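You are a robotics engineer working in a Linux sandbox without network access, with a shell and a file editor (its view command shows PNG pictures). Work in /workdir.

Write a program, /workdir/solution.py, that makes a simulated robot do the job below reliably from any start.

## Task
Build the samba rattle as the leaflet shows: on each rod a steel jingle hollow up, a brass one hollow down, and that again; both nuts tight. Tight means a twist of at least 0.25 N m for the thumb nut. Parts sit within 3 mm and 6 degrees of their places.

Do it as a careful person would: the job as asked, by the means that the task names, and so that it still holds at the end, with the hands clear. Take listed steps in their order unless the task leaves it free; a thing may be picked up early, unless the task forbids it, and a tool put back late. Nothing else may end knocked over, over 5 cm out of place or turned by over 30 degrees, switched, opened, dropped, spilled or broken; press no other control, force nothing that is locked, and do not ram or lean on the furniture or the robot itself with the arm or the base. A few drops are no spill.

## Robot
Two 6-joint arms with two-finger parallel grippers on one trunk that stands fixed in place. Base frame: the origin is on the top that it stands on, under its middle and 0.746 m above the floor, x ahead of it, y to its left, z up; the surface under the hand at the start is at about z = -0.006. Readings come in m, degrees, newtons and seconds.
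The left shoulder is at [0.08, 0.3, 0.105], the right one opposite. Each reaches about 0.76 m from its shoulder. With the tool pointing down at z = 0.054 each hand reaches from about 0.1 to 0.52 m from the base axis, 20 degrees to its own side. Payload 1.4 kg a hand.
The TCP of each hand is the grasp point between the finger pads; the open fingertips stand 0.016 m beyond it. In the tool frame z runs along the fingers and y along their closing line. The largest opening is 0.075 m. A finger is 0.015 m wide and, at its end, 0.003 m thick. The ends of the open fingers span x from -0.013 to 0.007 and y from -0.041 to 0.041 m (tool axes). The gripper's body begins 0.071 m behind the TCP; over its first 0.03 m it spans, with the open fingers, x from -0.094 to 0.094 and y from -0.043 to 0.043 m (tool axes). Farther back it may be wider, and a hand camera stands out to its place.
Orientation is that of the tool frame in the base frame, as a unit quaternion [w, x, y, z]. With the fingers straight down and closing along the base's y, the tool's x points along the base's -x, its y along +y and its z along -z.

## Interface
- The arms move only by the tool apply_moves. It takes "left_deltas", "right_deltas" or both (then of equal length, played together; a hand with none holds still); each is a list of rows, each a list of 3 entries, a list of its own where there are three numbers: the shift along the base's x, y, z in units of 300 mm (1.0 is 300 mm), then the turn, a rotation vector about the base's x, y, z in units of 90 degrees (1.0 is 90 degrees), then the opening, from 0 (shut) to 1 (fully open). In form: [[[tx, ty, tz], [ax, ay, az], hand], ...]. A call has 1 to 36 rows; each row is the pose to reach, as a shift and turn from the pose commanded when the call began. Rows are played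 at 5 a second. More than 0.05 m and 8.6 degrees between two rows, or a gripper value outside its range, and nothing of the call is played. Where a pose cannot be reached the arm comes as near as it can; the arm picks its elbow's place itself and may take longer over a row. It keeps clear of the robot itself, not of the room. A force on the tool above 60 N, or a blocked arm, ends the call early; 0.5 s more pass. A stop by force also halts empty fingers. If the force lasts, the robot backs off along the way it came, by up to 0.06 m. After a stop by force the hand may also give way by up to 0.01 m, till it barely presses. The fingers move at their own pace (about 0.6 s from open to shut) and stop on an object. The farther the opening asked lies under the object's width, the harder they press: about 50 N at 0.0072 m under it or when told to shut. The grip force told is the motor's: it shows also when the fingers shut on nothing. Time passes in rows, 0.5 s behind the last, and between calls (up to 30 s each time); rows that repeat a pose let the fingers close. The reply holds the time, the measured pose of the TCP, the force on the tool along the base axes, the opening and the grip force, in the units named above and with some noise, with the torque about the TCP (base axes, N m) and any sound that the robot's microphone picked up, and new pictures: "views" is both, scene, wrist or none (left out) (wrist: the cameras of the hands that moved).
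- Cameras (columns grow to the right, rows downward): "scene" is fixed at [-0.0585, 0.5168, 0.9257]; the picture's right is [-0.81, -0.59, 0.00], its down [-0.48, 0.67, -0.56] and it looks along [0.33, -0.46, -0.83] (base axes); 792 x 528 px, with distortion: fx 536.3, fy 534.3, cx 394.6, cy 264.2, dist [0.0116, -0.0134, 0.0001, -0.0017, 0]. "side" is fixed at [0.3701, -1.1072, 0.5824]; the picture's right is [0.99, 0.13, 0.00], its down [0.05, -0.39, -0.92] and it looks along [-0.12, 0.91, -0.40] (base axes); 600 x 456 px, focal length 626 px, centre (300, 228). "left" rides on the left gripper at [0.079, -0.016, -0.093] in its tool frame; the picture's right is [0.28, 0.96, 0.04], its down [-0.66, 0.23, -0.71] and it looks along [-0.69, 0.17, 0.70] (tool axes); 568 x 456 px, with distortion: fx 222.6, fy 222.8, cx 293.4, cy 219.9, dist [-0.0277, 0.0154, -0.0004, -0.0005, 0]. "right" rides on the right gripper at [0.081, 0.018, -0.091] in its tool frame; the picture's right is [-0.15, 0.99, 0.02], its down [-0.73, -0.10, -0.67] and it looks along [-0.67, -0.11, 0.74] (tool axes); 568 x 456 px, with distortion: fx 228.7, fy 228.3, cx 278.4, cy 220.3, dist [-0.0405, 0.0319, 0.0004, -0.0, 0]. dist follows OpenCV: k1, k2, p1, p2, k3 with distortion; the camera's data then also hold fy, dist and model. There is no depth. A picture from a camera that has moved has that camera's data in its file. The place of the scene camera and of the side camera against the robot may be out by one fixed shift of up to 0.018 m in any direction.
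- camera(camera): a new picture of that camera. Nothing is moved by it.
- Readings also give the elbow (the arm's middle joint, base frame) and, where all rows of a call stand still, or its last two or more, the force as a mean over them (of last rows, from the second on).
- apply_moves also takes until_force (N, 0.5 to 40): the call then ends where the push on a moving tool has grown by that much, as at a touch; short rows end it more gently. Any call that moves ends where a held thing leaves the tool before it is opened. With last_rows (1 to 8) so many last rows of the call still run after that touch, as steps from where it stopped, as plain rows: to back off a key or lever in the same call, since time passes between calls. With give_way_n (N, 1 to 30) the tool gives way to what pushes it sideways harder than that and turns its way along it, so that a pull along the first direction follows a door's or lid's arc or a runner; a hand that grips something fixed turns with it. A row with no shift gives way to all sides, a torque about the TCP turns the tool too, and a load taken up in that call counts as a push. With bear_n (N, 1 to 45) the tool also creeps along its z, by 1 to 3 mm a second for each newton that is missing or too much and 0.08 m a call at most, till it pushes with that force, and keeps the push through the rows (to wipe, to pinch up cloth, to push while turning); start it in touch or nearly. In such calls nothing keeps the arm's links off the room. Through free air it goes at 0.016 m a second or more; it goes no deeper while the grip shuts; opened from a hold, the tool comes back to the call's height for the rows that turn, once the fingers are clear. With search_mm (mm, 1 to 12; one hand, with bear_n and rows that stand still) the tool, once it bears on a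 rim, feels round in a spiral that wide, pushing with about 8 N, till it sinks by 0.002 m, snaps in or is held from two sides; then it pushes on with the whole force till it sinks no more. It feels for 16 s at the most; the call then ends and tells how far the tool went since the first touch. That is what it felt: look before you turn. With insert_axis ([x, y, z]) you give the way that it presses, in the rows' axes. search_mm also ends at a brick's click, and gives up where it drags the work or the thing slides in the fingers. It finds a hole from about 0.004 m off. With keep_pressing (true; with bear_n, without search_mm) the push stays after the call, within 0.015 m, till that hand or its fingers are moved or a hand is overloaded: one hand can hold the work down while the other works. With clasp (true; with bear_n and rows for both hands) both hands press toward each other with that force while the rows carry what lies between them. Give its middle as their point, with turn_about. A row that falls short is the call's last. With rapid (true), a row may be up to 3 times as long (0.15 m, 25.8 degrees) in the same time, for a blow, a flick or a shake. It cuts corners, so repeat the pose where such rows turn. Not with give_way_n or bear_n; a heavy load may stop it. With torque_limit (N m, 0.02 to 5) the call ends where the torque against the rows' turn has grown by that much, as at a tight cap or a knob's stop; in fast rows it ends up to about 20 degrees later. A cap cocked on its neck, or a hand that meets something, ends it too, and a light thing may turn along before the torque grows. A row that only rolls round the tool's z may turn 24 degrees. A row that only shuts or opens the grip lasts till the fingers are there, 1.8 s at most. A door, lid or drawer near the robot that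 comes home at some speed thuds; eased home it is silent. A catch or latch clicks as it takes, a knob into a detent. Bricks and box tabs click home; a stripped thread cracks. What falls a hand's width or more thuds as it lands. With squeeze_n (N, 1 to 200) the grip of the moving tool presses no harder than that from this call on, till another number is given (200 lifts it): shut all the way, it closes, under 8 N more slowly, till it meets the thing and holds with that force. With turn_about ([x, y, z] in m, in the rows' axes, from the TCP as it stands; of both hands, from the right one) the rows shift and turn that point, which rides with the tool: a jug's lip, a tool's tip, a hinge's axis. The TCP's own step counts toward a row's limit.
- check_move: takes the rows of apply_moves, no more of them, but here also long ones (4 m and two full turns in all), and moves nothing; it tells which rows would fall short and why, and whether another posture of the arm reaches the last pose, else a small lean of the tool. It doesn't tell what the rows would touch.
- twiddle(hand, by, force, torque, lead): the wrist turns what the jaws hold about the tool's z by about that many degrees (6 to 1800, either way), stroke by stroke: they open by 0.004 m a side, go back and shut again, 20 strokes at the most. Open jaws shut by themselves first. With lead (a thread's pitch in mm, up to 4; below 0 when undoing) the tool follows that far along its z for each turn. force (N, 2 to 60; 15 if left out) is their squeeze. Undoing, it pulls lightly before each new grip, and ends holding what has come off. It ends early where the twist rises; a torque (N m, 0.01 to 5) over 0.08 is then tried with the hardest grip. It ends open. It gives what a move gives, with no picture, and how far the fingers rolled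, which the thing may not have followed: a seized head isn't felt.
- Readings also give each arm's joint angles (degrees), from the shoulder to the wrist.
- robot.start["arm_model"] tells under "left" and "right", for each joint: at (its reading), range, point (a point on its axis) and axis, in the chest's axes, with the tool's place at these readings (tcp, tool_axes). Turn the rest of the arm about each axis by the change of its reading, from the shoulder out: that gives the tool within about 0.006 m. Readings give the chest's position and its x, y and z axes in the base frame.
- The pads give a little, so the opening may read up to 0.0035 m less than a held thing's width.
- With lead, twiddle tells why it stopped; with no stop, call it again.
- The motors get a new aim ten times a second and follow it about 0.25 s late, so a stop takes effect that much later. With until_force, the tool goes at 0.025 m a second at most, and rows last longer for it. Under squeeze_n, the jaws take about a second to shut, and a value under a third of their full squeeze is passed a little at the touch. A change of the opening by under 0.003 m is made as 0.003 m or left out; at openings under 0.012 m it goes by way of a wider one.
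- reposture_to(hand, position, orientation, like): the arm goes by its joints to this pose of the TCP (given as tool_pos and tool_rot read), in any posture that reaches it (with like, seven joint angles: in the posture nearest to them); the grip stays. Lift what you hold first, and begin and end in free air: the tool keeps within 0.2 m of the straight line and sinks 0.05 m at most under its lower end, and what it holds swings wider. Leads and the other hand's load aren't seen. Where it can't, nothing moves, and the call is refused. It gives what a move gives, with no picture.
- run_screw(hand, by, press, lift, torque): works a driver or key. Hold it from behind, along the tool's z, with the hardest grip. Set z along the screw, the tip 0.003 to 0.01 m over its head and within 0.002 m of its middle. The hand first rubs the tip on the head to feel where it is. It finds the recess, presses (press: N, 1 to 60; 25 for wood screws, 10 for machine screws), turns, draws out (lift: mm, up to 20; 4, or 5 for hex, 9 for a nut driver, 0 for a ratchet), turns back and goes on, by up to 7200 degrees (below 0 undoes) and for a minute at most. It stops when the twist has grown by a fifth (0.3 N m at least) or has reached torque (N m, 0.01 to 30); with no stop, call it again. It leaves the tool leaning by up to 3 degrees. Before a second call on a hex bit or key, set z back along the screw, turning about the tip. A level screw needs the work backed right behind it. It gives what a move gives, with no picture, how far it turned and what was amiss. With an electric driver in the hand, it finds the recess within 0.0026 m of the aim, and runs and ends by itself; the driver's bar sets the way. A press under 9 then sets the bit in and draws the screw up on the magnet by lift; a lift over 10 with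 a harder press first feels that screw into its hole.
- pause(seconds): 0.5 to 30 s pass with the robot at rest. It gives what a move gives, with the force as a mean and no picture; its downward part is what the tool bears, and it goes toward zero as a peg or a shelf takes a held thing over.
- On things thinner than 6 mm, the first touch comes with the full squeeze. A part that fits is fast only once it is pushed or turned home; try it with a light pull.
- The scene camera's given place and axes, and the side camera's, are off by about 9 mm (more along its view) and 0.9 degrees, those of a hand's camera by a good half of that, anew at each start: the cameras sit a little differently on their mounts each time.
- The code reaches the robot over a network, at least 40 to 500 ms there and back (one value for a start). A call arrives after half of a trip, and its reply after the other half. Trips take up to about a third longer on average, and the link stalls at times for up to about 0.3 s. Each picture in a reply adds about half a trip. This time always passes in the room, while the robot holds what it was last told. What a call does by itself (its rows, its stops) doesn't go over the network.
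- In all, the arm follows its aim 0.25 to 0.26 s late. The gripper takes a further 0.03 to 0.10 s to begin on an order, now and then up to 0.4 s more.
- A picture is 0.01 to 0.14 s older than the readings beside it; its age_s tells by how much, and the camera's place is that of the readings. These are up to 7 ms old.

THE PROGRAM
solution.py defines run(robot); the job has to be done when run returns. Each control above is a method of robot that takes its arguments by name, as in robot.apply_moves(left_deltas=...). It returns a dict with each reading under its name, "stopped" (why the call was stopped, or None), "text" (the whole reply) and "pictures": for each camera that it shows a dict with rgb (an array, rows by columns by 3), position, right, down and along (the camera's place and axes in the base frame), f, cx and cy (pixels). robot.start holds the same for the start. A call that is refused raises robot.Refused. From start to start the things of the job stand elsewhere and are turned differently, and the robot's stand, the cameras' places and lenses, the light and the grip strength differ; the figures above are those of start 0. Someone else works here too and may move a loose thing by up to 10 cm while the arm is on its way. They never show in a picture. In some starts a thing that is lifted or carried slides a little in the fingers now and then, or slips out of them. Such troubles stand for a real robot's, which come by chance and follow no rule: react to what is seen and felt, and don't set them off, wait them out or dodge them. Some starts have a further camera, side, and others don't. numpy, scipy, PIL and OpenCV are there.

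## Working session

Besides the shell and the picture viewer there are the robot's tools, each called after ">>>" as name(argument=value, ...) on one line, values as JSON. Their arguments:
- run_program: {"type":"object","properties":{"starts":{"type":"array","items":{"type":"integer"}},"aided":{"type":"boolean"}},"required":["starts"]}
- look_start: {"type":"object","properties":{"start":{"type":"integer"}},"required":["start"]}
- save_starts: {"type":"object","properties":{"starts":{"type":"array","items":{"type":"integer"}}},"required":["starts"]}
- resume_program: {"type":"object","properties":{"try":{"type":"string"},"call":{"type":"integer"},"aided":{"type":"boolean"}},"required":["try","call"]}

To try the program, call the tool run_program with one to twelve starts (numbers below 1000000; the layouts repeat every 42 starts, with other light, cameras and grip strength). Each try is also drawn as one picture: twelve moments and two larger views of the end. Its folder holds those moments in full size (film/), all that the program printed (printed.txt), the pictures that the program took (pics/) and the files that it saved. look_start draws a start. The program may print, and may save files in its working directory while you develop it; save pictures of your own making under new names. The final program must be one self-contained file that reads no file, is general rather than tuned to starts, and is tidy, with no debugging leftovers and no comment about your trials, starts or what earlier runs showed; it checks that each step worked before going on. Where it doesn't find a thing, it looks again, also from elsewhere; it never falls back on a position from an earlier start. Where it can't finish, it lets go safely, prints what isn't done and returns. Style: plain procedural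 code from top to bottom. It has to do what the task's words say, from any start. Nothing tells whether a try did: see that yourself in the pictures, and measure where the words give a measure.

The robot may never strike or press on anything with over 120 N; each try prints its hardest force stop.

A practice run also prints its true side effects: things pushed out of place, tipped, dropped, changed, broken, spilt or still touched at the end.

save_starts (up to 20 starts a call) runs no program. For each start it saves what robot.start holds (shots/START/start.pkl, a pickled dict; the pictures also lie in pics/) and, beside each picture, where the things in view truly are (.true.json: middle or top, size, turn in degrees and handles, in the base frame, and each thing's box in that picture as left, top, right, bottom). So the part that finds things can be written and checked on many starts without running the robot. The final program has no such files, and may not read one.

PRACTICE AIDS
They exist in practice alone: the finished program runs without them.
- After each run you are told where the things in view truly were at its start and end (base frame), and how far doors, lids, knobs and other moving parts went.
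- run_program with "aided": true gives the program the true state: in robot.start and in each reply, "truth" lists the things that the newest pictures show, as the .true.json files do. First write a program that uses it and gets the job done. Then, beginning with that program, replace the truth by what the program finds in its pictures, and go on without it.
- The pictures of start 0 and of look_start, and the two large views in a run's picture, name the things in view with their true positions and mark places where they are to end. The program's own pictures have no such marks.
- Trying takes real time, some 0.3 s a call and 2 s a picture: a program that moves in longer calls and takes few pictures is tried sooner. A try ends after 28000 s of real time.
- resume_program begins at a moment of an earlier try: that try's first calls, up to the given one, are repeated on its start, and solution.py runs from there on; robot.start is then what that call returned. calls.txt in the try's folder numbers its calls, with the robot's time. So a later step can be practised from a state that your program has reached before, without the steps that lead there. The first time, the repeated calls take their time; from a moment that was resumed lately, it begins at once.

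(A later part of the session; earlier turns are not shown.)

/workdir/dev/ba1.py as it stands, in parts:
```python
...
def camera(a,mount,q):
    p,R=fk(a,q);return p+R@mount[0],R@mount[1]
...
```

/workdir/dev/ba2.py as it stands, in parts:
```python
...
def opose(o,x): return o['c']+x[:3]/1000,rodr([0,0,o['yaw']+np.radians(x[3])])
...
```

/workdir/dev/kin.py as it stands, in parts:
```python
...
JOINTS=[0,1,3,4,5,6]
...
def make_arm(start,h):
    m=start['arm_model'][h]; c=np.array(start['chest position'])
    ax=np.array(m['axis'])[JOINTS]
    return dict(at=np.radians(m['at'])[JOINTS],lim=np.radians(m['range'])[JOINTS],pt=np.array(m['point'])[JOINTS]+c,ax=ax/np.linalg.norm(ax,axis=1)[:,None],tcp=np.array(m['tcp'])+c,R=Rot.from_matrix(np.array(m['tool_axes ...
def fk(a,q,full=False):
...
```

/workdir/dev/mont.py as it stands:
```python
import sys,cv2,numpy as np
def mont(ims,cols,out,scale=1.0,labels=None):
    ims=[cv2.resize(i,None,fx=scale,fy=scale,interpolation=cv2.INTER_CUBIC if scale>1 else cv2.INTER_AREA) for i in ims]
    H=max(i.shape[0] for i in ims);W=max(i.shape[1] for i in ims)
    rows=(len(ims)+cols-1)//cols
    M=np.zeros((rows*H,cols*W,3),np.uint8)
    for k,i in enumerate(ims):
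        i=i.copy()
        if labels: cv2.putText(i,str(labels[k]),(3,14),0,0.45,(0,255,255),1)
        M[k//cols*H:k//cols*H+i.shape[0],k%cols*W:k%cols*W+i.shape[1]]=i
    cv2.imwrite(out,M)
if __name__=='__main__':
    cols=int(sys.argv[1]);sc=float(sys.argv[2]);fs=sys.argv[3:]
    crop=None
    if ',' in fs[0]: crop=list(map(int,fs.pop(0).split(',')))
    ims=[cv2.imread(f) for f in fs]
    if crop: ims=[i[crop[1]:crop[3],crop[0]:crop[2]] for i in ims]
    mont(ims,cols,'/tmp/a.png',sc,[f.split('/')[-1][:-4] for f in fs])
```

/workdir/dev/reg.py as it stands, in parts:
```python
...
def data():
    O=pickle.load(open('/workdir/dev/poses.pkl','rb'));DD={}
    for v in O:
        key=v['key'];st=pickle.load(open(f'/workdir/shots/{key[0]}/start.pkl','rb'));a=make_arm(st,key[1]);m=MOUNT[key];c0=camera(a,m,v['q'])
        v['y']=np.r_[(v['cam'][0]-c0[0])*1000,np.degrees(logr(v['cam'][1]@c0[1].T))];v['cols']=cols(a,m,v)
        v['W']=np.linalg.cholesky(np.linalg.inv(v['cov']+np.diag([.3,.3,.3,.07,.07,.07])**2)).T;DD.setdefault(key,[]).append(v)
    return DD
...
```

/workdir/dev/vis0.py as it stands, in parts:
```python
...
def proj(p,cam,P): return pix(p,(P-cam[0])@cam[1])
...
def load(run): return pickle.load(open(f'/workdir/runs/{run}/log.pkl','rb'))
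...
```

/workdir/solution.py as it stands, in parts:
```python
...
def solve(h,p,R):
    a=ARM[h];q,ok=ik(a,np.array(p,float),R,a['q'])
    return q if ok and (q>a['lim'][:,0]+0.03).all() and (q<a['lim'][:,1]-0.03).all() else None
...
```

```bash
cd /workdir; cat > /tmp/t.py <<'E'
import sys;sys.path.insert(0,'/workdir/dev')
from vis0 import *
L=load('005_start0');base=set(L[0][2])|{'truth'};n=0
for t,qc,r in L[1:]:
    ex={k:v for k,v in r.items() if k not in base and 'allow' not in k}
    if ex and n<3: print(ex,np.degrees(qc['left']),r['left_joint angles']);n+=1
L=load('006_start1');h='left';a=make_arm(L[0][2],h);last=0;E=[]
for k,(t,qc,r) in enumerate(L[1:]):
    qj=np.radians(r[h+'_joint angles'])[JOINTS]
    E.append((fk(a,qj)[0]-r[h+'_tool_pos'])*1000)
    if 6<k<26 or 40<k<64:print(t[0][:2],np.degrees(qc[h]-qj),np.degrees(qj-last).round(1))
    last=qj
print(np.std(E,0))
E
python3 /tmp/t.py
```

```text
{'left hand out of reach, approached as far as the arm can': "row 9 (row 9: the arm would meet the robot's body; short by 0.006 m and 1.0 degrees)"} [-32.56 -42.58 136.12  62.67  81.78   1.13] [-32.2, -40.2, 0.0, 134.6, 62.8, 81.9, -0.4]
{'left hand out of reach, approached as far as the arm can': "row 8 (row 8: the arm would meet the robot's body; short by 0.009 m and 9.0 degrees)"} [-26.55 -46.22 139.64  60.92  86.1  -25.22] [-27.3, -34.4, 0.0, 132.7, 59.9, 87.6, -5.0]
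{'left hand out of reach, approached as far as the arm can': 'row 7 (row 7: joint 4 at its end (1 is at the shoulder); short by 0.023 m and 7.0 degrees)'} [ 30.2   16.12  78.63  85.05  83.1  -33.32] [9.9, 15.3, 0.0, 77.1, 86.8, 86.9, -7.0]
ra [ 0.36  0.58 -0.17  0.38  0.5   0.26] [0.1 0.  0.7 0.1 0.  0.1]
ra [0.36 0.78 0.03 0.48 0.4  0.26] [0.2 0.  0.  0.1 0.3 0.2]
ra [0.46 0.78 0.03 0.58 0.5  0.36] [0.1 0.2 0.2 0.1 0.1 0.1]
ra [ 0.56  0.78 -0.07  0.68  0.5   0.46] [0.1 0.2 0.3 0.1 0.2 0.1]
ra [0.56 0.88 0.13 0.68 0.7  0.56] [0.2 0.1 0.  0.2 0.  0.1]
ra [ 0.26  0.58 -0.07  0.38  0.3   0.26] [0.1 0.1 0.  0.1 0.2 0.1]
ra [ 0.06  0.28 -0.17  0.18  0.1   0.06] [ 0.   0.1 -0.1  0.   0.   0. ]
ra [-0.14  0.08 -0.47 -0.02 -0.   -0.14] [ 0.   0.   0.1  0.  -0.1  0. ]
ra [-0.14 -0.12 -0.57 -0.22 -0.2  -0.24] [-0.2  0.  -0.1  0.   0.  -0.1]
ra [-0.24 -0.22 -0.67 -0.22 -0.2  -0.44] [-0.1 -0.1 -0.1 -0.2 -0.2  0. ]
ra [-0.24 -0.42 -0.77 -0.32 -0.3  -0.54] [-0.2  0.  -0.1 -0.1 -0.1 -0.1]
ra [-0.44 -0.62 -0.57 -0.22 -0.4  -0.44] [ 0.   0.  -0.4 -0.3 -0.1 -0.3]
ra [-0.34 -0.82 -0.37 -0.52 -0.5  -0.54] [-0.3  0.  -0.4  0.1 -0.1 -0.1]
ra [-0.24 -0.82 -0.57 -0.42 -0.3  -0.54] [-0.3 -0.2  0.  -0.3 -0.4 -0.2]
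ra [-0.44 -0.62 -0.77 -0.32 -0.5  -0.34] [ 0.  -0.4  0.  -0.3  0.  -0.4]
ra [-0.24 -0.62 -0.67 -0.32 -0.3  -0.24] [-0.4 -0.2 -0.3 -0.2 -0.4 -0.3]
ra [-0.34 -0.62 -0.87 -0.32 -0.6  -0.44] [-0.1 -0.2  0.  -0.2  0.1  0. ]
ra [-0.24 -0.62 -0.77 -0.42 -0.3  -0.54] [-0.3 -0.2 -0.3 -0.1 -0.5 -0.1]
ra [-0.44 -0.62 -0.57 -0.42 -0.5  -0.54] [ 0.  -0.2 -0.4 -0.2  0.  -0.2]
ra [0.36 0.48 0.43 0.58 0.6  0.56] [0.1 0.2 0.2 0.1 0.1 0. ]
st [0.36 0.48 0.43 0.58 0.6  0.56] [0. 0. 0. 0. 0. 0.]
st [0.36 0.48 0.43 0.58 0.6  0.56] [0. 0. 0. 0. 0. 0.]
st [0.36 0.48 0.43 0.58 0.6  0.56] [0. 0. 0. 0. 0. 0.]
st [0.36 0.48 0.43 0.58 0.6  0.56] [0. 0. 0. 0. 0. 0.]
di [-0.19  0.08  0.11 -0.12  0.15 -0.25] [ 0.6  2.2 -1.1  2.5 -0.3  0.5]
di [-0.03  0.02 -0.27  0.29  0.01 -0.19] [ 1.1 -2.1  2.  -4.1  1.9  0.4]
di [-0.02 -0.17 -0.35  0.3  -0.07 -0.13] [-2.   1.7 -0.9  1.7 -2.4 -0.6]
di [-0.13 -0.07 -0.06  0.01 -0.16 -0.22] [-0.4 -2.2  1.5 -0.4  1.5  2.4]
di [ 0.01 -0.22 -0.   -0.21  0.14 -0.06] [ 2.9  2.  -0.9  0.2 -1.6 -0.2]
di [-0.08 -0.46  0.03  0.09  0.05 -0.27] [-1.7 -2.2  0.3  1.7  1.9  0. ]
di [-0.28  0.09 -0.43  0.03 -0.04 -0.33] [-1.7  1.1 -0.2 -2.8  0.2 -0.2]
di [-0.07  0.12  0.09 -0.28  0.04 -0.03] [ 2.  -1.1  1.   2.1 -0.6 -0.7]
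di [-0.05  0.16 -0.43  0.23  0.06 -0.13] [-1.8  2.2 -0.1  0.6 -1.3  0.3]
di [-0.18 -0.1  -0.05  0.23  0.2  -0.05] [ 0.3 -2.7  0.3  0.3  2.6 -1.4]
ra [ 0.16 -0.39 -0.58 -0.24  0.04 -0.31] [ 0.   0.  -0.3 -0.1  0.  -0.5]
ra [ 0.02  0.74  0.05  0.44 -0.3   0.39] [-0.1  1.4  0.   0.3 -2.4  0.1]
ra [ 0.44 -0.33 -0.71 -0.22  0.49  0.44] [ 2.3  0.2 -0.1 -3.1  1.3  1.7]
ra [ 0.27  0.82 -0.32  0.07  0.67 -0.39] [-0.1  0.7 -0.1  0.6  0.2 -2. ]
ra [ 0.08 -0.67  0.14 -0.16 -0.3   0.03] [ 0.2 -1.8  0.2 -0.1 -0.6  0. ]
ra [-0.18 -0.01 -1.08 -0.39 -0.35  0.44] [-0.3 -0.2 -0.5 -0.4 -0.4  0. ]
ra [-0.22  0.81 -0.44  0.19  0.51  0.18] [-2.3  1.  -0.7  2.3  0.7  0.3]
ra [ 0.03  0.51  0.37 -0.25  0.17 -0.55] [ 2.8  0.3  0.9 -1.1 -0.1 -0.2]
[0.17 0.19 0.21]
```

```bash
cd /workdir; cat > /tmp/t.py <<'E'
import sys;sys.path.insert(0,'/workdir/dev')
from reg import *
DD=data();D=[]
for k,(key,vs) in enumerate(DD.items()):
    st=pickle.load(open(f'/workdir/shots/{key[0]}/start.pkl','rb'));a=make_arm(st,key[1])
    for v in vs:
        v['fk']=fk(a,v['q'],True);v['k']=k;v['sg']=1 if key[1]=='left' else -1;D.append(v)
W=np.array([d['W'] for d in D]);Y=np.array([d['y'] for d in D]);K=np.array([d['k'] for d in D])
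C=lambda *n:np.array([np.vstack([d['cols'][x] for x in n]).T for d in D])
J=C('off');TT=C('toolt','toolr');OWN=C('off','baset','baser','toolt','toolr');sg=np.array([d['sg'] for d in D])
p,R,A,P=[np.array([d['fk'][i] for d in D]) for i in range(4)];dr=np.array([d['dr'] for d in D])
names='b1 b2 b3 b4 b5 b6 s2 s3 s4 s5 t2 t4 t5 t6 cx cy cz tx ty tz rx ry w'.split()
x0=np.array([-.15,0,0,0,0,-.1,0,0,0,0,0,.15,.15,0,-35,0,-100,0,0,0,0,0,5.]);s0=np.array([.2]*6+[5]*4+[.2]*4+[20,10,30,2,2,2,.5,.5,3])
def f(x,show=0):
    c=p+np.einsum('nij,nj->ni',R,np.c_[0*sg+x[14],sg*x[15],0*sg+x[16]]/1000)
    lev=(np.cross(c[:,None]-P,[0,0,-1])*A).sum(2)
    dq=dr*x[:6]+lev*np.r_[0,x[6:10],0]+np.tanh(lev*1000/x[22])*np.r_[0,x[10],0,x[11:14]]
    y=Y-np.einsum('nij,nj->ni',J,dq)-np.einsum('nij,nj->ni',TT,x[17:22]*np.c_[sg**2,sg,sg**2,sg,sg**2]);out=[];EE=[]
    pr=1/np.array([1,1,1,4,2,2,30,30,30,.3,1,.4,.4,.4,.15,.15])
    for k in range(6):
        m=K==k;X=np.vstack([(W[m]@OWN[m]).reshape(-1,16),np.diag(pr)]);b=np.r_[np.einsum('nij,nj->ni',W[m],y[m]).ravel(),np.zeros(16)]
        o=np.linalg.lstsq(X,b,rcond=None)[0];out.append(b-X@o);EE.append(y[m]-OWN[m]@o)
        if show:print(o)
    if show:print(np.median(np.abs(np.vstack(EE)),0)*1.5,np.vstack(EE).std(0))
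    return np.r_[np.concatenate(out),(x-x0)/s0]
s=least_squares(f,x0,loss='soft_l1',f_scale=2);print(dict(zip(names,s.x.round(2).tolist())));f(s.x,1)
# geometry of rods and nut from triangulated overlays
VV,OB,g=pickle.load(open('/workdir/dev/ba2.pkl','rb'))
acc=[]
for x in(0.056,0.106):
  S=[]
  for v in VV:
    o=[o for o in v['ob'] if o['name']=='rattle frame'][0];c,Ro=opose(o,o['x']);c=c-[0,0,0.0445]
    for s in(1,-1):
        b=c+Ro[:,0]*x*s;e=v['cam'][0]-b-[0,0,0.07]
        if np.linalg.norm(e)>0.26 or e[2]/np.linalg.norm(e)>0.8:continue
        u=np.cross([0,0,1],e);u/=np.linalg.norm(u)
        U,Z=np.meshgrid(np.arange(-12,12.01,.2)/1000,np.arange(100,0,-.2)/1000);uv=proj(v['p'],v['cam'],b+U[...,None]*u+Z[...,None]*[0,0,1]).astype(np.float32)
        if cv2.remap(v['mask'],uv[...,0],uv[...,1],0).min()==0:continue
        S.append((np.linalg.norm(e)/np.hypot(*e[:2])*np.linalg.norm(e),cv2.remap(v['p']['rgb'],uv[...,0],uv[...,1],2)[...,::-1].copy(),np.degrees(np.arcsin(e[2]/np.linalg.norm(e)))))
  S.sort(key=lambda t:t[0]);acc+=S[:6]
for _,im,_ in acc:
    for z in range(0,100,10):im[z*5,:10]=255
    for u in(-3,-2,0,2,3):im[200:204,60+u*5]=(0,0,255)
mont([a[1] for a in acc],12,'/tmp/a.png',1,[round(a[2]) for a in acc])
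E
python3 /tmp/t.py
```

```text
{'b1': -0.16, 'b2': -0.03, 'b3': -0.01, 'b4': -0.02, 'b5': -0.06, 'b6': -0.05, 's2': 1.22, 's3': -0.32, 's4': 1.65, 's5': 2.07, 't2': 0.05, 't4': 0.18, 't5': 0.14, 't6': 0.14, 'cx': -40.18, 'cy': 1.81, 'cz': -116.21, 'tx': -0.66, 'ty': -0.2, 'tz': -1.18, 'rx': -0.0, 'ry': -0.24, 'w': 9.5}
[-0.24  0.54  0.52  2.98 -0.42 -0.53 15.3  -1.04 -3.55  0.09 -1.42  0.35  0.11 -0.02  0.07 -0.01]
[ 0.84 -0.5   0.63 -0.08  2.52 -0.18  2.33  2.14 -2.61  0.11 -0.59 -0.22 -0.01 -0.01  0.04  0.08]
[ 0.19  0.14  0.3  -1.07  0.4   3.61 -2.99  2.29 -1.57 -0.01 -0.98 -0.17  0.2   0.06  0.    0.02]
[  0.06   0.27   0.24  -5.02  -0.69   2.32 -19.67  -4.1    2.06  -0.08  -0.87  -0.22   0.05   0.07   0.11  -0.11]
[-0.36  0.01 -0.12  6.04 -0.78 -1.53 24.12 -0.3  -6.91 -0.06 -0.54  0.4  -0.13 -0.1   0.15 -0.07]
[-0.02  0.74  0.74  2.54 -0.73  0.62 14.45 -1.99 -4.06  0.07 -1.71 -0.1   0.15 -0.07  0.07  0.06]
[0.39 0.3  0.33 0.1  0.1  0.08] [0.42 0.44 0.4  0.1  0.11 0.08]
```

View /tmp/a.png

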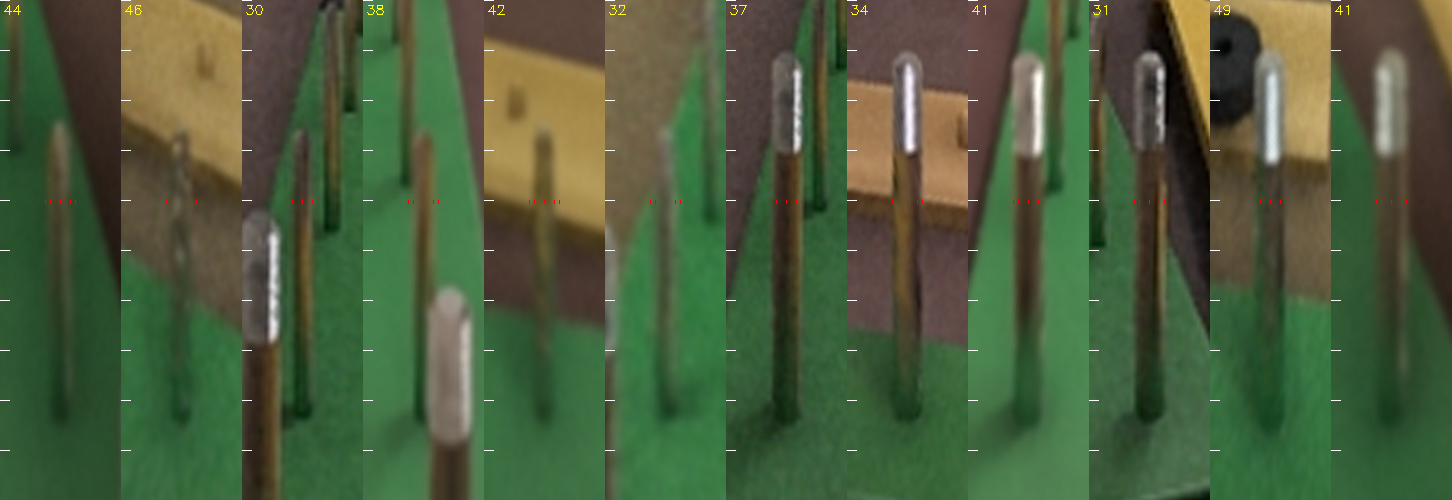

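```bash
cd /workdir; mkdir -p src
cat > src/10_base.py <<'E'
"""Build the samba rattle: twelve jingles, two sleeves, the top rail and two thumb nuts.

Lengths are in metres and angles in radians. Poses are 4 x 4 matrices in the base frame,
shifted so that the table top is at z = 0.
"""
from itertools import product
from types import SimpleNamespace

import cv2
import numpy as np
from scipy.optimize import least_squares
from scipy.spatial.transform import Rotation

MM = 0.001
DEG = np.pi / 180
UP = np.array([0.0, 0.0, 1.0])


# ---------------------------------------------------------------- poses

def norm(vectors):
    return np.linalg.norm(vectors, axis=-1)


def unit(vectors):
    return vectors / np.maximum(norm(vectors), 1e-12)[..., None]


def rot(vector):
    return cv2.Rodrigues(np.array(vector, float))[0]


def pose(place=(0, 0, 0), axes=np.eye(3)):
    matrix = np.eye(4)
    matrix[:3, :3], matrix[:3, 3] = axes, place
    return matrix


def inverse(frame):
    return pose(-frame[:3, 3] @ frame[:3, :3], frame[:3, :3].T)


def carry(frame, points):
    return np.asarray(points, float) @ frame[:3, :3].T + frame[:3, 3]


def turn_about(point, vector):
    turn = rot(vector)
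    return pose(point - turn @ point, turn)


def nudged(frame, step):
    """The pose shifted by step[:3] and turned about its own origin by step[3:]."""
    return pose(frame[:3, 3] + step[:3], rot(step[3:]) @ frame[:3, :3])


def step_between(first, second):
    turn = Rotation.from_matrix(second[:3, :3] @ first[:3, :3].T).as_rotvec()
    return np.concatenate([second[:3, 3] - first[:3, 3], turn])


def raised(frame, height):
    return pose(UP * height) @ frame


def at_height(frame, height):
    return raised(frame, height - frame[2, 3])


def heading(vector):
    return np.arctan2(vector[1], vector[0])


def lean(frame):
    """The angle between a pose's z axis and the vertical."""
    return np.arccos(np.clip(frame[2, 2], -1, 1))


E
cat > src/20_arm.py <<'E'
# ---------------------------------------------------------------- the arm's model

JOINTS = [0, 1, 3, 4, 5, 6]
FULL_OPENING = 75 * MM
HAND_CENTRE = np.array([-40, 0, -116]) * MM                    # of mass, in the tool frame
SAG = np.array([0, 1.2, 0, 1.6, 2.0, 0]) * DEG                 # per metre of the hand's lever
SLACK = np.array([0, 0.05, 0, 0.18, 0.14, 0.14]) * DEG         # gear play that gravity takes up
BACKLASH = np.array([0.16, 0.03, 0, 0.02, 0.06, 0.05]) * DEG   # gear play that motion takes up
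FRICTION = np.array([0.25, 0.58, 0.58, 0.43, 0.47, 0.38]) * DEG  # a joint trails its aim by this

# An arm's errors: six joint offsets, then shift and turn of its base, then of its tool.
ERROR_MEAN = np.r_[np.zeros(9), 0, -1 * DEG, 0, -0.7 * MM, 0, -1.2 * MM, 0, -0.24 * DEG, 0]
ERROR_SPREAD = np.r_[np.array([0.6, 0.6, 0.6, 4, 3, 3]) * DEG, np.full(3, 40 * MM),
                     np.array([0.3, 0.6, 0.01]) * DEG, np.full(3, 0.4 * MM), np.full(3, 0.2 * DEG)]


def read_pose(reply, side):
    w, x, y, z = reply[side + "_tool_rot"]
    return pose(reply[side + "_tool_pos"], Rotation.from_quat([x, y, z, w]).as_matrix())


def make_arm(robot, side):
    model = robot.start["arm_model"][side]
    chest = pose(robot.start["chest position"], np.array(robot.start["chest axes"]).T)
    tool_axes = Rotation.from_matrix(np.array(model["tool_axes"]).T).as_matrix()
    arm = SimpleNamespace(
        robot=robot, side=side, mirror=1 if side == "left" else -1,
        zero=np.radians(model["at"])[JOINTS], limits=np.radians(model["range"])[JOINTS],
        points=carry(chest, model["point"])[JOINTS],
        axes=unit(np.array(model["axis"])[JOINTS] @ chest[:3, :3].T),
        tool=chest @ pose(model["tcp"], tool_axes),
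        errors=ERROR_MEAN.copy(), play=np.zeros(6), grip=FULL_OPENING)
    arm.joints = arm.zero
    take_readings(arm, robot.start)
    arm.aim = arm.joints
    picture = robot.start["pictures"][side]
    camera_axes = Rotation.from_matrix(np.array([picture["right"], picture["down"], picture["along"]]).T)
    arm.mount = inverse(read_pose(robot.start, side)) @ pose(picture["position"], camera_axes.as_matrix())
    return arm


def chain(arm, joints):
    """The tool's pose and the joints' axes and places for a flawless arm."""
    link, axes, points = np.eye(4), [], []
    for axis, point, angle in zip(arm.axes, arm.points, joints - arm.zero):
        axes.append(link[:3, :3] @ axis)
        points.append(carry(link, point))
        link = link @ turn_about(point, axis * angle)
    return link @ arm.tool, np.array(axes), np.array(points)


def jacobian(arm, joints, point=(0, 0, 0)):
    """How a point of the tool shifts and how the tool turns with each joint."""
    tool, axes, points = chain(arm, joints)
    return np.vstack([np.cross(axes, carry(tool, point) - points).T, axes.T])


def true_pose(arm, joints, errors=None):
    """Where the tool really is at these joint readings."""
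    errors = arm.errors if errors is None else errors
    tool, axes, points = chain(arm, joints)
    reach = carry(tool, HAND_CENTRE) - points
    lever = reach[:, 0] * axes[:, 1] - reach[:, 1] * axes[:, 0]
    bent = joints + errors[:6] + SAG * lever + SLACK * np.tanh(lever / 0.01)
    return nudged(np.eye(4), errors[6:12]) @ chain(arm, bent)[0] @ nudged(np.eye(4), errors[12:])


def tool_now(arm):
    return true_pose(arm, arm.joints + arm.play)


def joints_for(arm, goal, seed=None, margin=0.7 * DEG):
    """The joint readings that put the tool at the goal, or None if it is out of reach."""
    if seed is None:
        bearing = heading(carry(goal, HAND_CENTRE) - arm.points[0])
        roll = heading(rot(-UP * bearing) @ np.cross(goal[:3, 1], UP))
        seed = np.array([-arm.mirror * bearing, 0.3, 1.5, 1.1, np.pi / 2, arm.mirror * roll])
    joints = seed
    for _ in range(20):
        miss = step_between(true_pose(arm, joints), goal)
        if norm(miss) < 2e-5:
            inside = (joints > arm.limits[:, 0] + margin) & (joints < arm.limits[:, 1] - margin)
            return joints if inside.all() else None
        change = np.linalg.lstsq(jacobian(arm, joints), miss, rcond=1e-3)[0]
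        joints = joints + change * min(1, 0.5 / np.abs(change).max())
    return None


def take_readings(arm, reply):
    """Merge the joint angles and the tool pose of a reply, which are rounded differently."""
    joints = np.radians(reply[arm.side + "_joint angles"])[JOINTS]
    weight = np.repeat([1 / (0.1 * MM), 1 / (0.06 * DEG)], 3)
    slope = jacobian(arm, joints) * weight[:, None]
    miss = step_between(chain(arm, joints)[0], read_pose(reply, arm.side)) * weight
    joints = joints + np.linalg.solve(slope.T @ slope + np.eye(6) / (0.04 * DEG) ** 2, slope.T @ miss)
    arm.play = np.clip(arm.play - (joints - arm.joints), -BACKLASH, BACKLASH)
    arm.joints = joints
    arm.opening = reply[arm.side + "_opening"]
    arm.reply = reply


E
cat > src/30_move.py <<'E'
# ---------------------------------------------------------------- moving

def rows_for(arm, path):
    start = chain(arm, arm.aim)[0]
    steps = [step_between(start, chain(arm, joints)[0]) for joints in path]
    return [[(step[:3] / 0.3).tolist(), (step[3:] / (np.pi / 2)).tolist(), float(arm.grip / FULL_OPENING)]
            for step in steps]


def filled_in(arm, waypoints, stride):
    """A joint path from the present aim through the waypoints, in steps that fit a row."""
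    path = [arm.aim]
    for goal in waypoints:
        start = path[-1]
        speeds = np.array([jacobian(arm, joints) @ (goal - start) for joints in np.linspace(start, goal, 3)])
        count = int(max(norm(speeds[:, :3]).max() / stride, norm(speeds[:, 3:]).max() / (8 * DEG))) + 1
        path.extend(np.linspace(start, goal, count + 1)[1:])
    return path[1:]


def follow(arm, waypoints, stride=35 * MM, **options):
    """Send the arm's aim through these joint angles. False if it was stopped or fell short."""
    path = filled_in(arm, waypoints, stride)
    for first in range(0, len(path), 20):
        part = path[first:first + 20]
        reply = arm.robot.apply_moves(**{arm.side + "_deltas": rows_for(arm, part)}, **options)
        take_readings(arm, reply)
        if reply["stopped"] or "out of reach" in reply["text"]:
            arm.aim = arm.joints
            return False
        arm.aim = part[-1]
    return True


E
cat > dev/harness.py <<'E'


# ---- dev harness
import pickle as _pk, time as _tm
_LOG=[]
class _Rec:
    def __init__(s,r):
        s._r=r;s.start=r.start;s.Refused=r.Refused;s.n=0;s._note('start',{},r.start)
    def _note(s,name,kw,r):
        _LOG.append((name,kw,{k:(v if k!='pictures' else {c:{a:b for a,b in p.items() if a!='rgb'} for c,p in v.items()}) for k,v in r.items()}))
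    def __getattr__(s,name):
        if name.startswith('__'): raise AttributeError(name)
        def f(**kw):
            s.n+=1
            try: r=getattr(s._r,name)(**kw)
            except s.Refused as e:
                _LOG.append((name,kw,{'refused':str(e),'pictures':{}}));raise
            s._note(name,kw,r)
            if r.get('stopped') or 'out of reach' in r['text']: print('   !!',s.n,name,r.get('stopped'),[v for k,v in r.items() if 'out of reach' in k])
            for k,v in r.items():
                if 'sound' in k or 'heard' in k: print('   !! sound',s.n,v)
            return r
        return f
_run=run
def run(robot):
    global _R
    _R=_Rec(robot)
    try: _run(_R)
    finally:
        if not getattr(robot,'__replay__',0): _pk.dump(_LOG,open('log.pkl','wb'))
        print('cpu',round(_tm.process_time()))
E
sed -i "s/if not getattr(robot,'__replay__',0)/if type(robot).__name__!='Replay'/" dev/harness.py
cat > dev/replay.py <<'E'
import pickle,glob,cv2,numpy as np,sys,os
sys.path.insert(0,'/workdir/dev')
from mont import mont
np.set_printoptions(precision=2,suppress=True,linewidth=200)
def source(extra=()):
    return ''.join(open(f).read() for f in sorted(glob.glob('/workdir/src/*.py'))+list(extra))
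class End(BaseException): pass
class Replay:
    class Refused(Exception): pass
    def __init__(s,run):
        s.dir=f'/workdir/runs/{run}';s.L=pickle.load(open(s.dir+'/log.pkl','rb'));s.i=0
        for c in('left','right','scene','side'):
            fs=sorted(glob.glob(f'{s.dir}/pics/*_{c}.png'),key=lambda f:int(os.path.basename(f).split('_')[0]))
            ps=[r['pictures'][c] for _,_,r in s.L if c in r['pictures']]
            for p,f in zip(ps[::-1],fs[::-1]):p['file']=f
        s.start=s.get(0)
    def get(s,i):
        r=dict(s.L[i][2]);r['pictures']={c:{**p,'rgb':cv2.imread(p['file'])[...,::-1].copy()} for c,p in r['pictures'].items() if 'file' in p};return r
    def __getattr__(s,name):
        if name.startswith('__'): raise AttributeError(name)
        def f(**kw):
            if name=='check_move' and (s.i+1>=len(s.L) or s.L[s.i+1][0]!=name): return dict(text='',stopped=None,pictures={})
            s.i+=1
            while s.i<len(s.L) and name!='check_move' and s.L[s.i][0]=='check_move': s.i+=1
            if s.i>=len(s.L) or s.L[s.i][0]!=name: raise End(s.i)
            if 'refused' in s.L[s.i][2]: raise s.Refused(s.L[s.i][2]['refused'])
            return s.get(s.i)
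        return f
E
cat > build.sh <<'E'
#!/bin/bash
# ./build.sh final | ./build.sh [dev main files]
cd /workdir
if [ "$1" = final ]; then cat src/*.py | grep -v '# dev$' > solution.py; else cat src/*.py "$@" dev/harness.py > solution.py; fi
python3 -c "import ast;ast.parse(open('/workdir/solution.py').read())"
E
chmod +x build.sh
cat > dev/m_survey.py <<'E'
SURVEY = np.radians([
    [0, 0, 88, 85, 90, 0], [-10, -5, 92, 85, 75, -95], [25, 5, 80, 82, 90, -25], [45, 12, 78, 84, 100, 30],
    [55, -12, 100, 78, 90, -5], [70, 0, 88, 85, 80, -50], [55, 0, 88, 85, 75, -110], [45, -5, 92, 85, 105, 95],
    [0, 5, 82, 85, 100, 50], [-20, -12, 104, 76, 90, 0], [-35, 8, 76, 80, 90, -15], [-45, -5, 92, 85, 105, 100],
    [-80, 0, 88, 85, 90, 10], [-55, 0, 88, 85, 90, 0]])
def run(robot):
    arms=[make_arm(robot,s) for s in('left','right')]
    follow(arms[1],[SURVEY[0],SURVEY[-1]])
    for arm in arms:
        for q in SURVEY:
            follow(arm,[q,q],views='wrist')
    robot.camera(camera='scene')
E
./build.sh dev/m_survey.py; python3 - <<'E'
import pickle
exec(open('/workdir/solution.py').read())
np.set_printoptions(precision=3,suppress=True)
a=make_arm(SimpleNamespace(start=pickle.load(open('/workdir/shots/0/start.pkl','rb'))),'right')
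for q in SURVEY:
    T=true_pose(a,q);print(T[:3,3],carry(T,[-.094,0,-.07]),(T@a.mount)[:3,3],np.abs(joints_for(a,T)-q).max()<1e-3)
E
```

```text
[ 0.305 -0.3    0.199] [ 0.389 -0.3    0.281] [ 0.213 -0.281  0.279] True
[ 0.328 -0.347  0.203] [ 0.32  -0.273  0.293] [ 0.289 -0.446  0.268] True
[ 0.333 -0.191  0.211] [ 0.377 -0.126  0.299] [ 0.249 -0.248  0.282] True
[ 0.279 -0.088  0.183] [ 0.354 -0.06   0.269] [ 0.179 -0.085  0.256] True
[ 0.188 -0.119  0.191] [ 0.222 -0.054  0.282] [ 0.118 -0.196  0.26 ] True
[ 0.151 -0.053  0.195] [0.112 0.015 0.282] [ 0.185 -0.147  0.269] True
[ 0.23  -0.047  0.199] [ 0.15  -0.043  0.284] [ 0.315 -0.105  0.269] True
[ 0.252 -0.105  0.202] [ 0.287 -0.171  0.293] [ 0.192 -0.022  0.272] True
[ 0.347 -0.296  0.201] [ 0.395 -0.354  0.291] [ 0.299 -0.207  0.272] True
[ 0.263 -0.375  0.175] [ 0.334 -0.402  0.264] [ 0.176 -0.323  0.248] True
[ 0.312 -0.493  0.214] [ 0.38  -0.512  0.307] [ 0.223 -0.434  0.278] True
[ 0.253 -0.499  0.202] [ 0.182 -0.529  0.29 ] [ 0.338 -0.446  0.277] True
[ 0.107 -0.544  0.196] [ 0.104 -0.63   0.276] [ 0.123 -0.453  0.278] True
[ 0.199 -0.504  0.197] [ 0.247 -0.574  0.278] [ 0.161 -0.418  0.278] True
```

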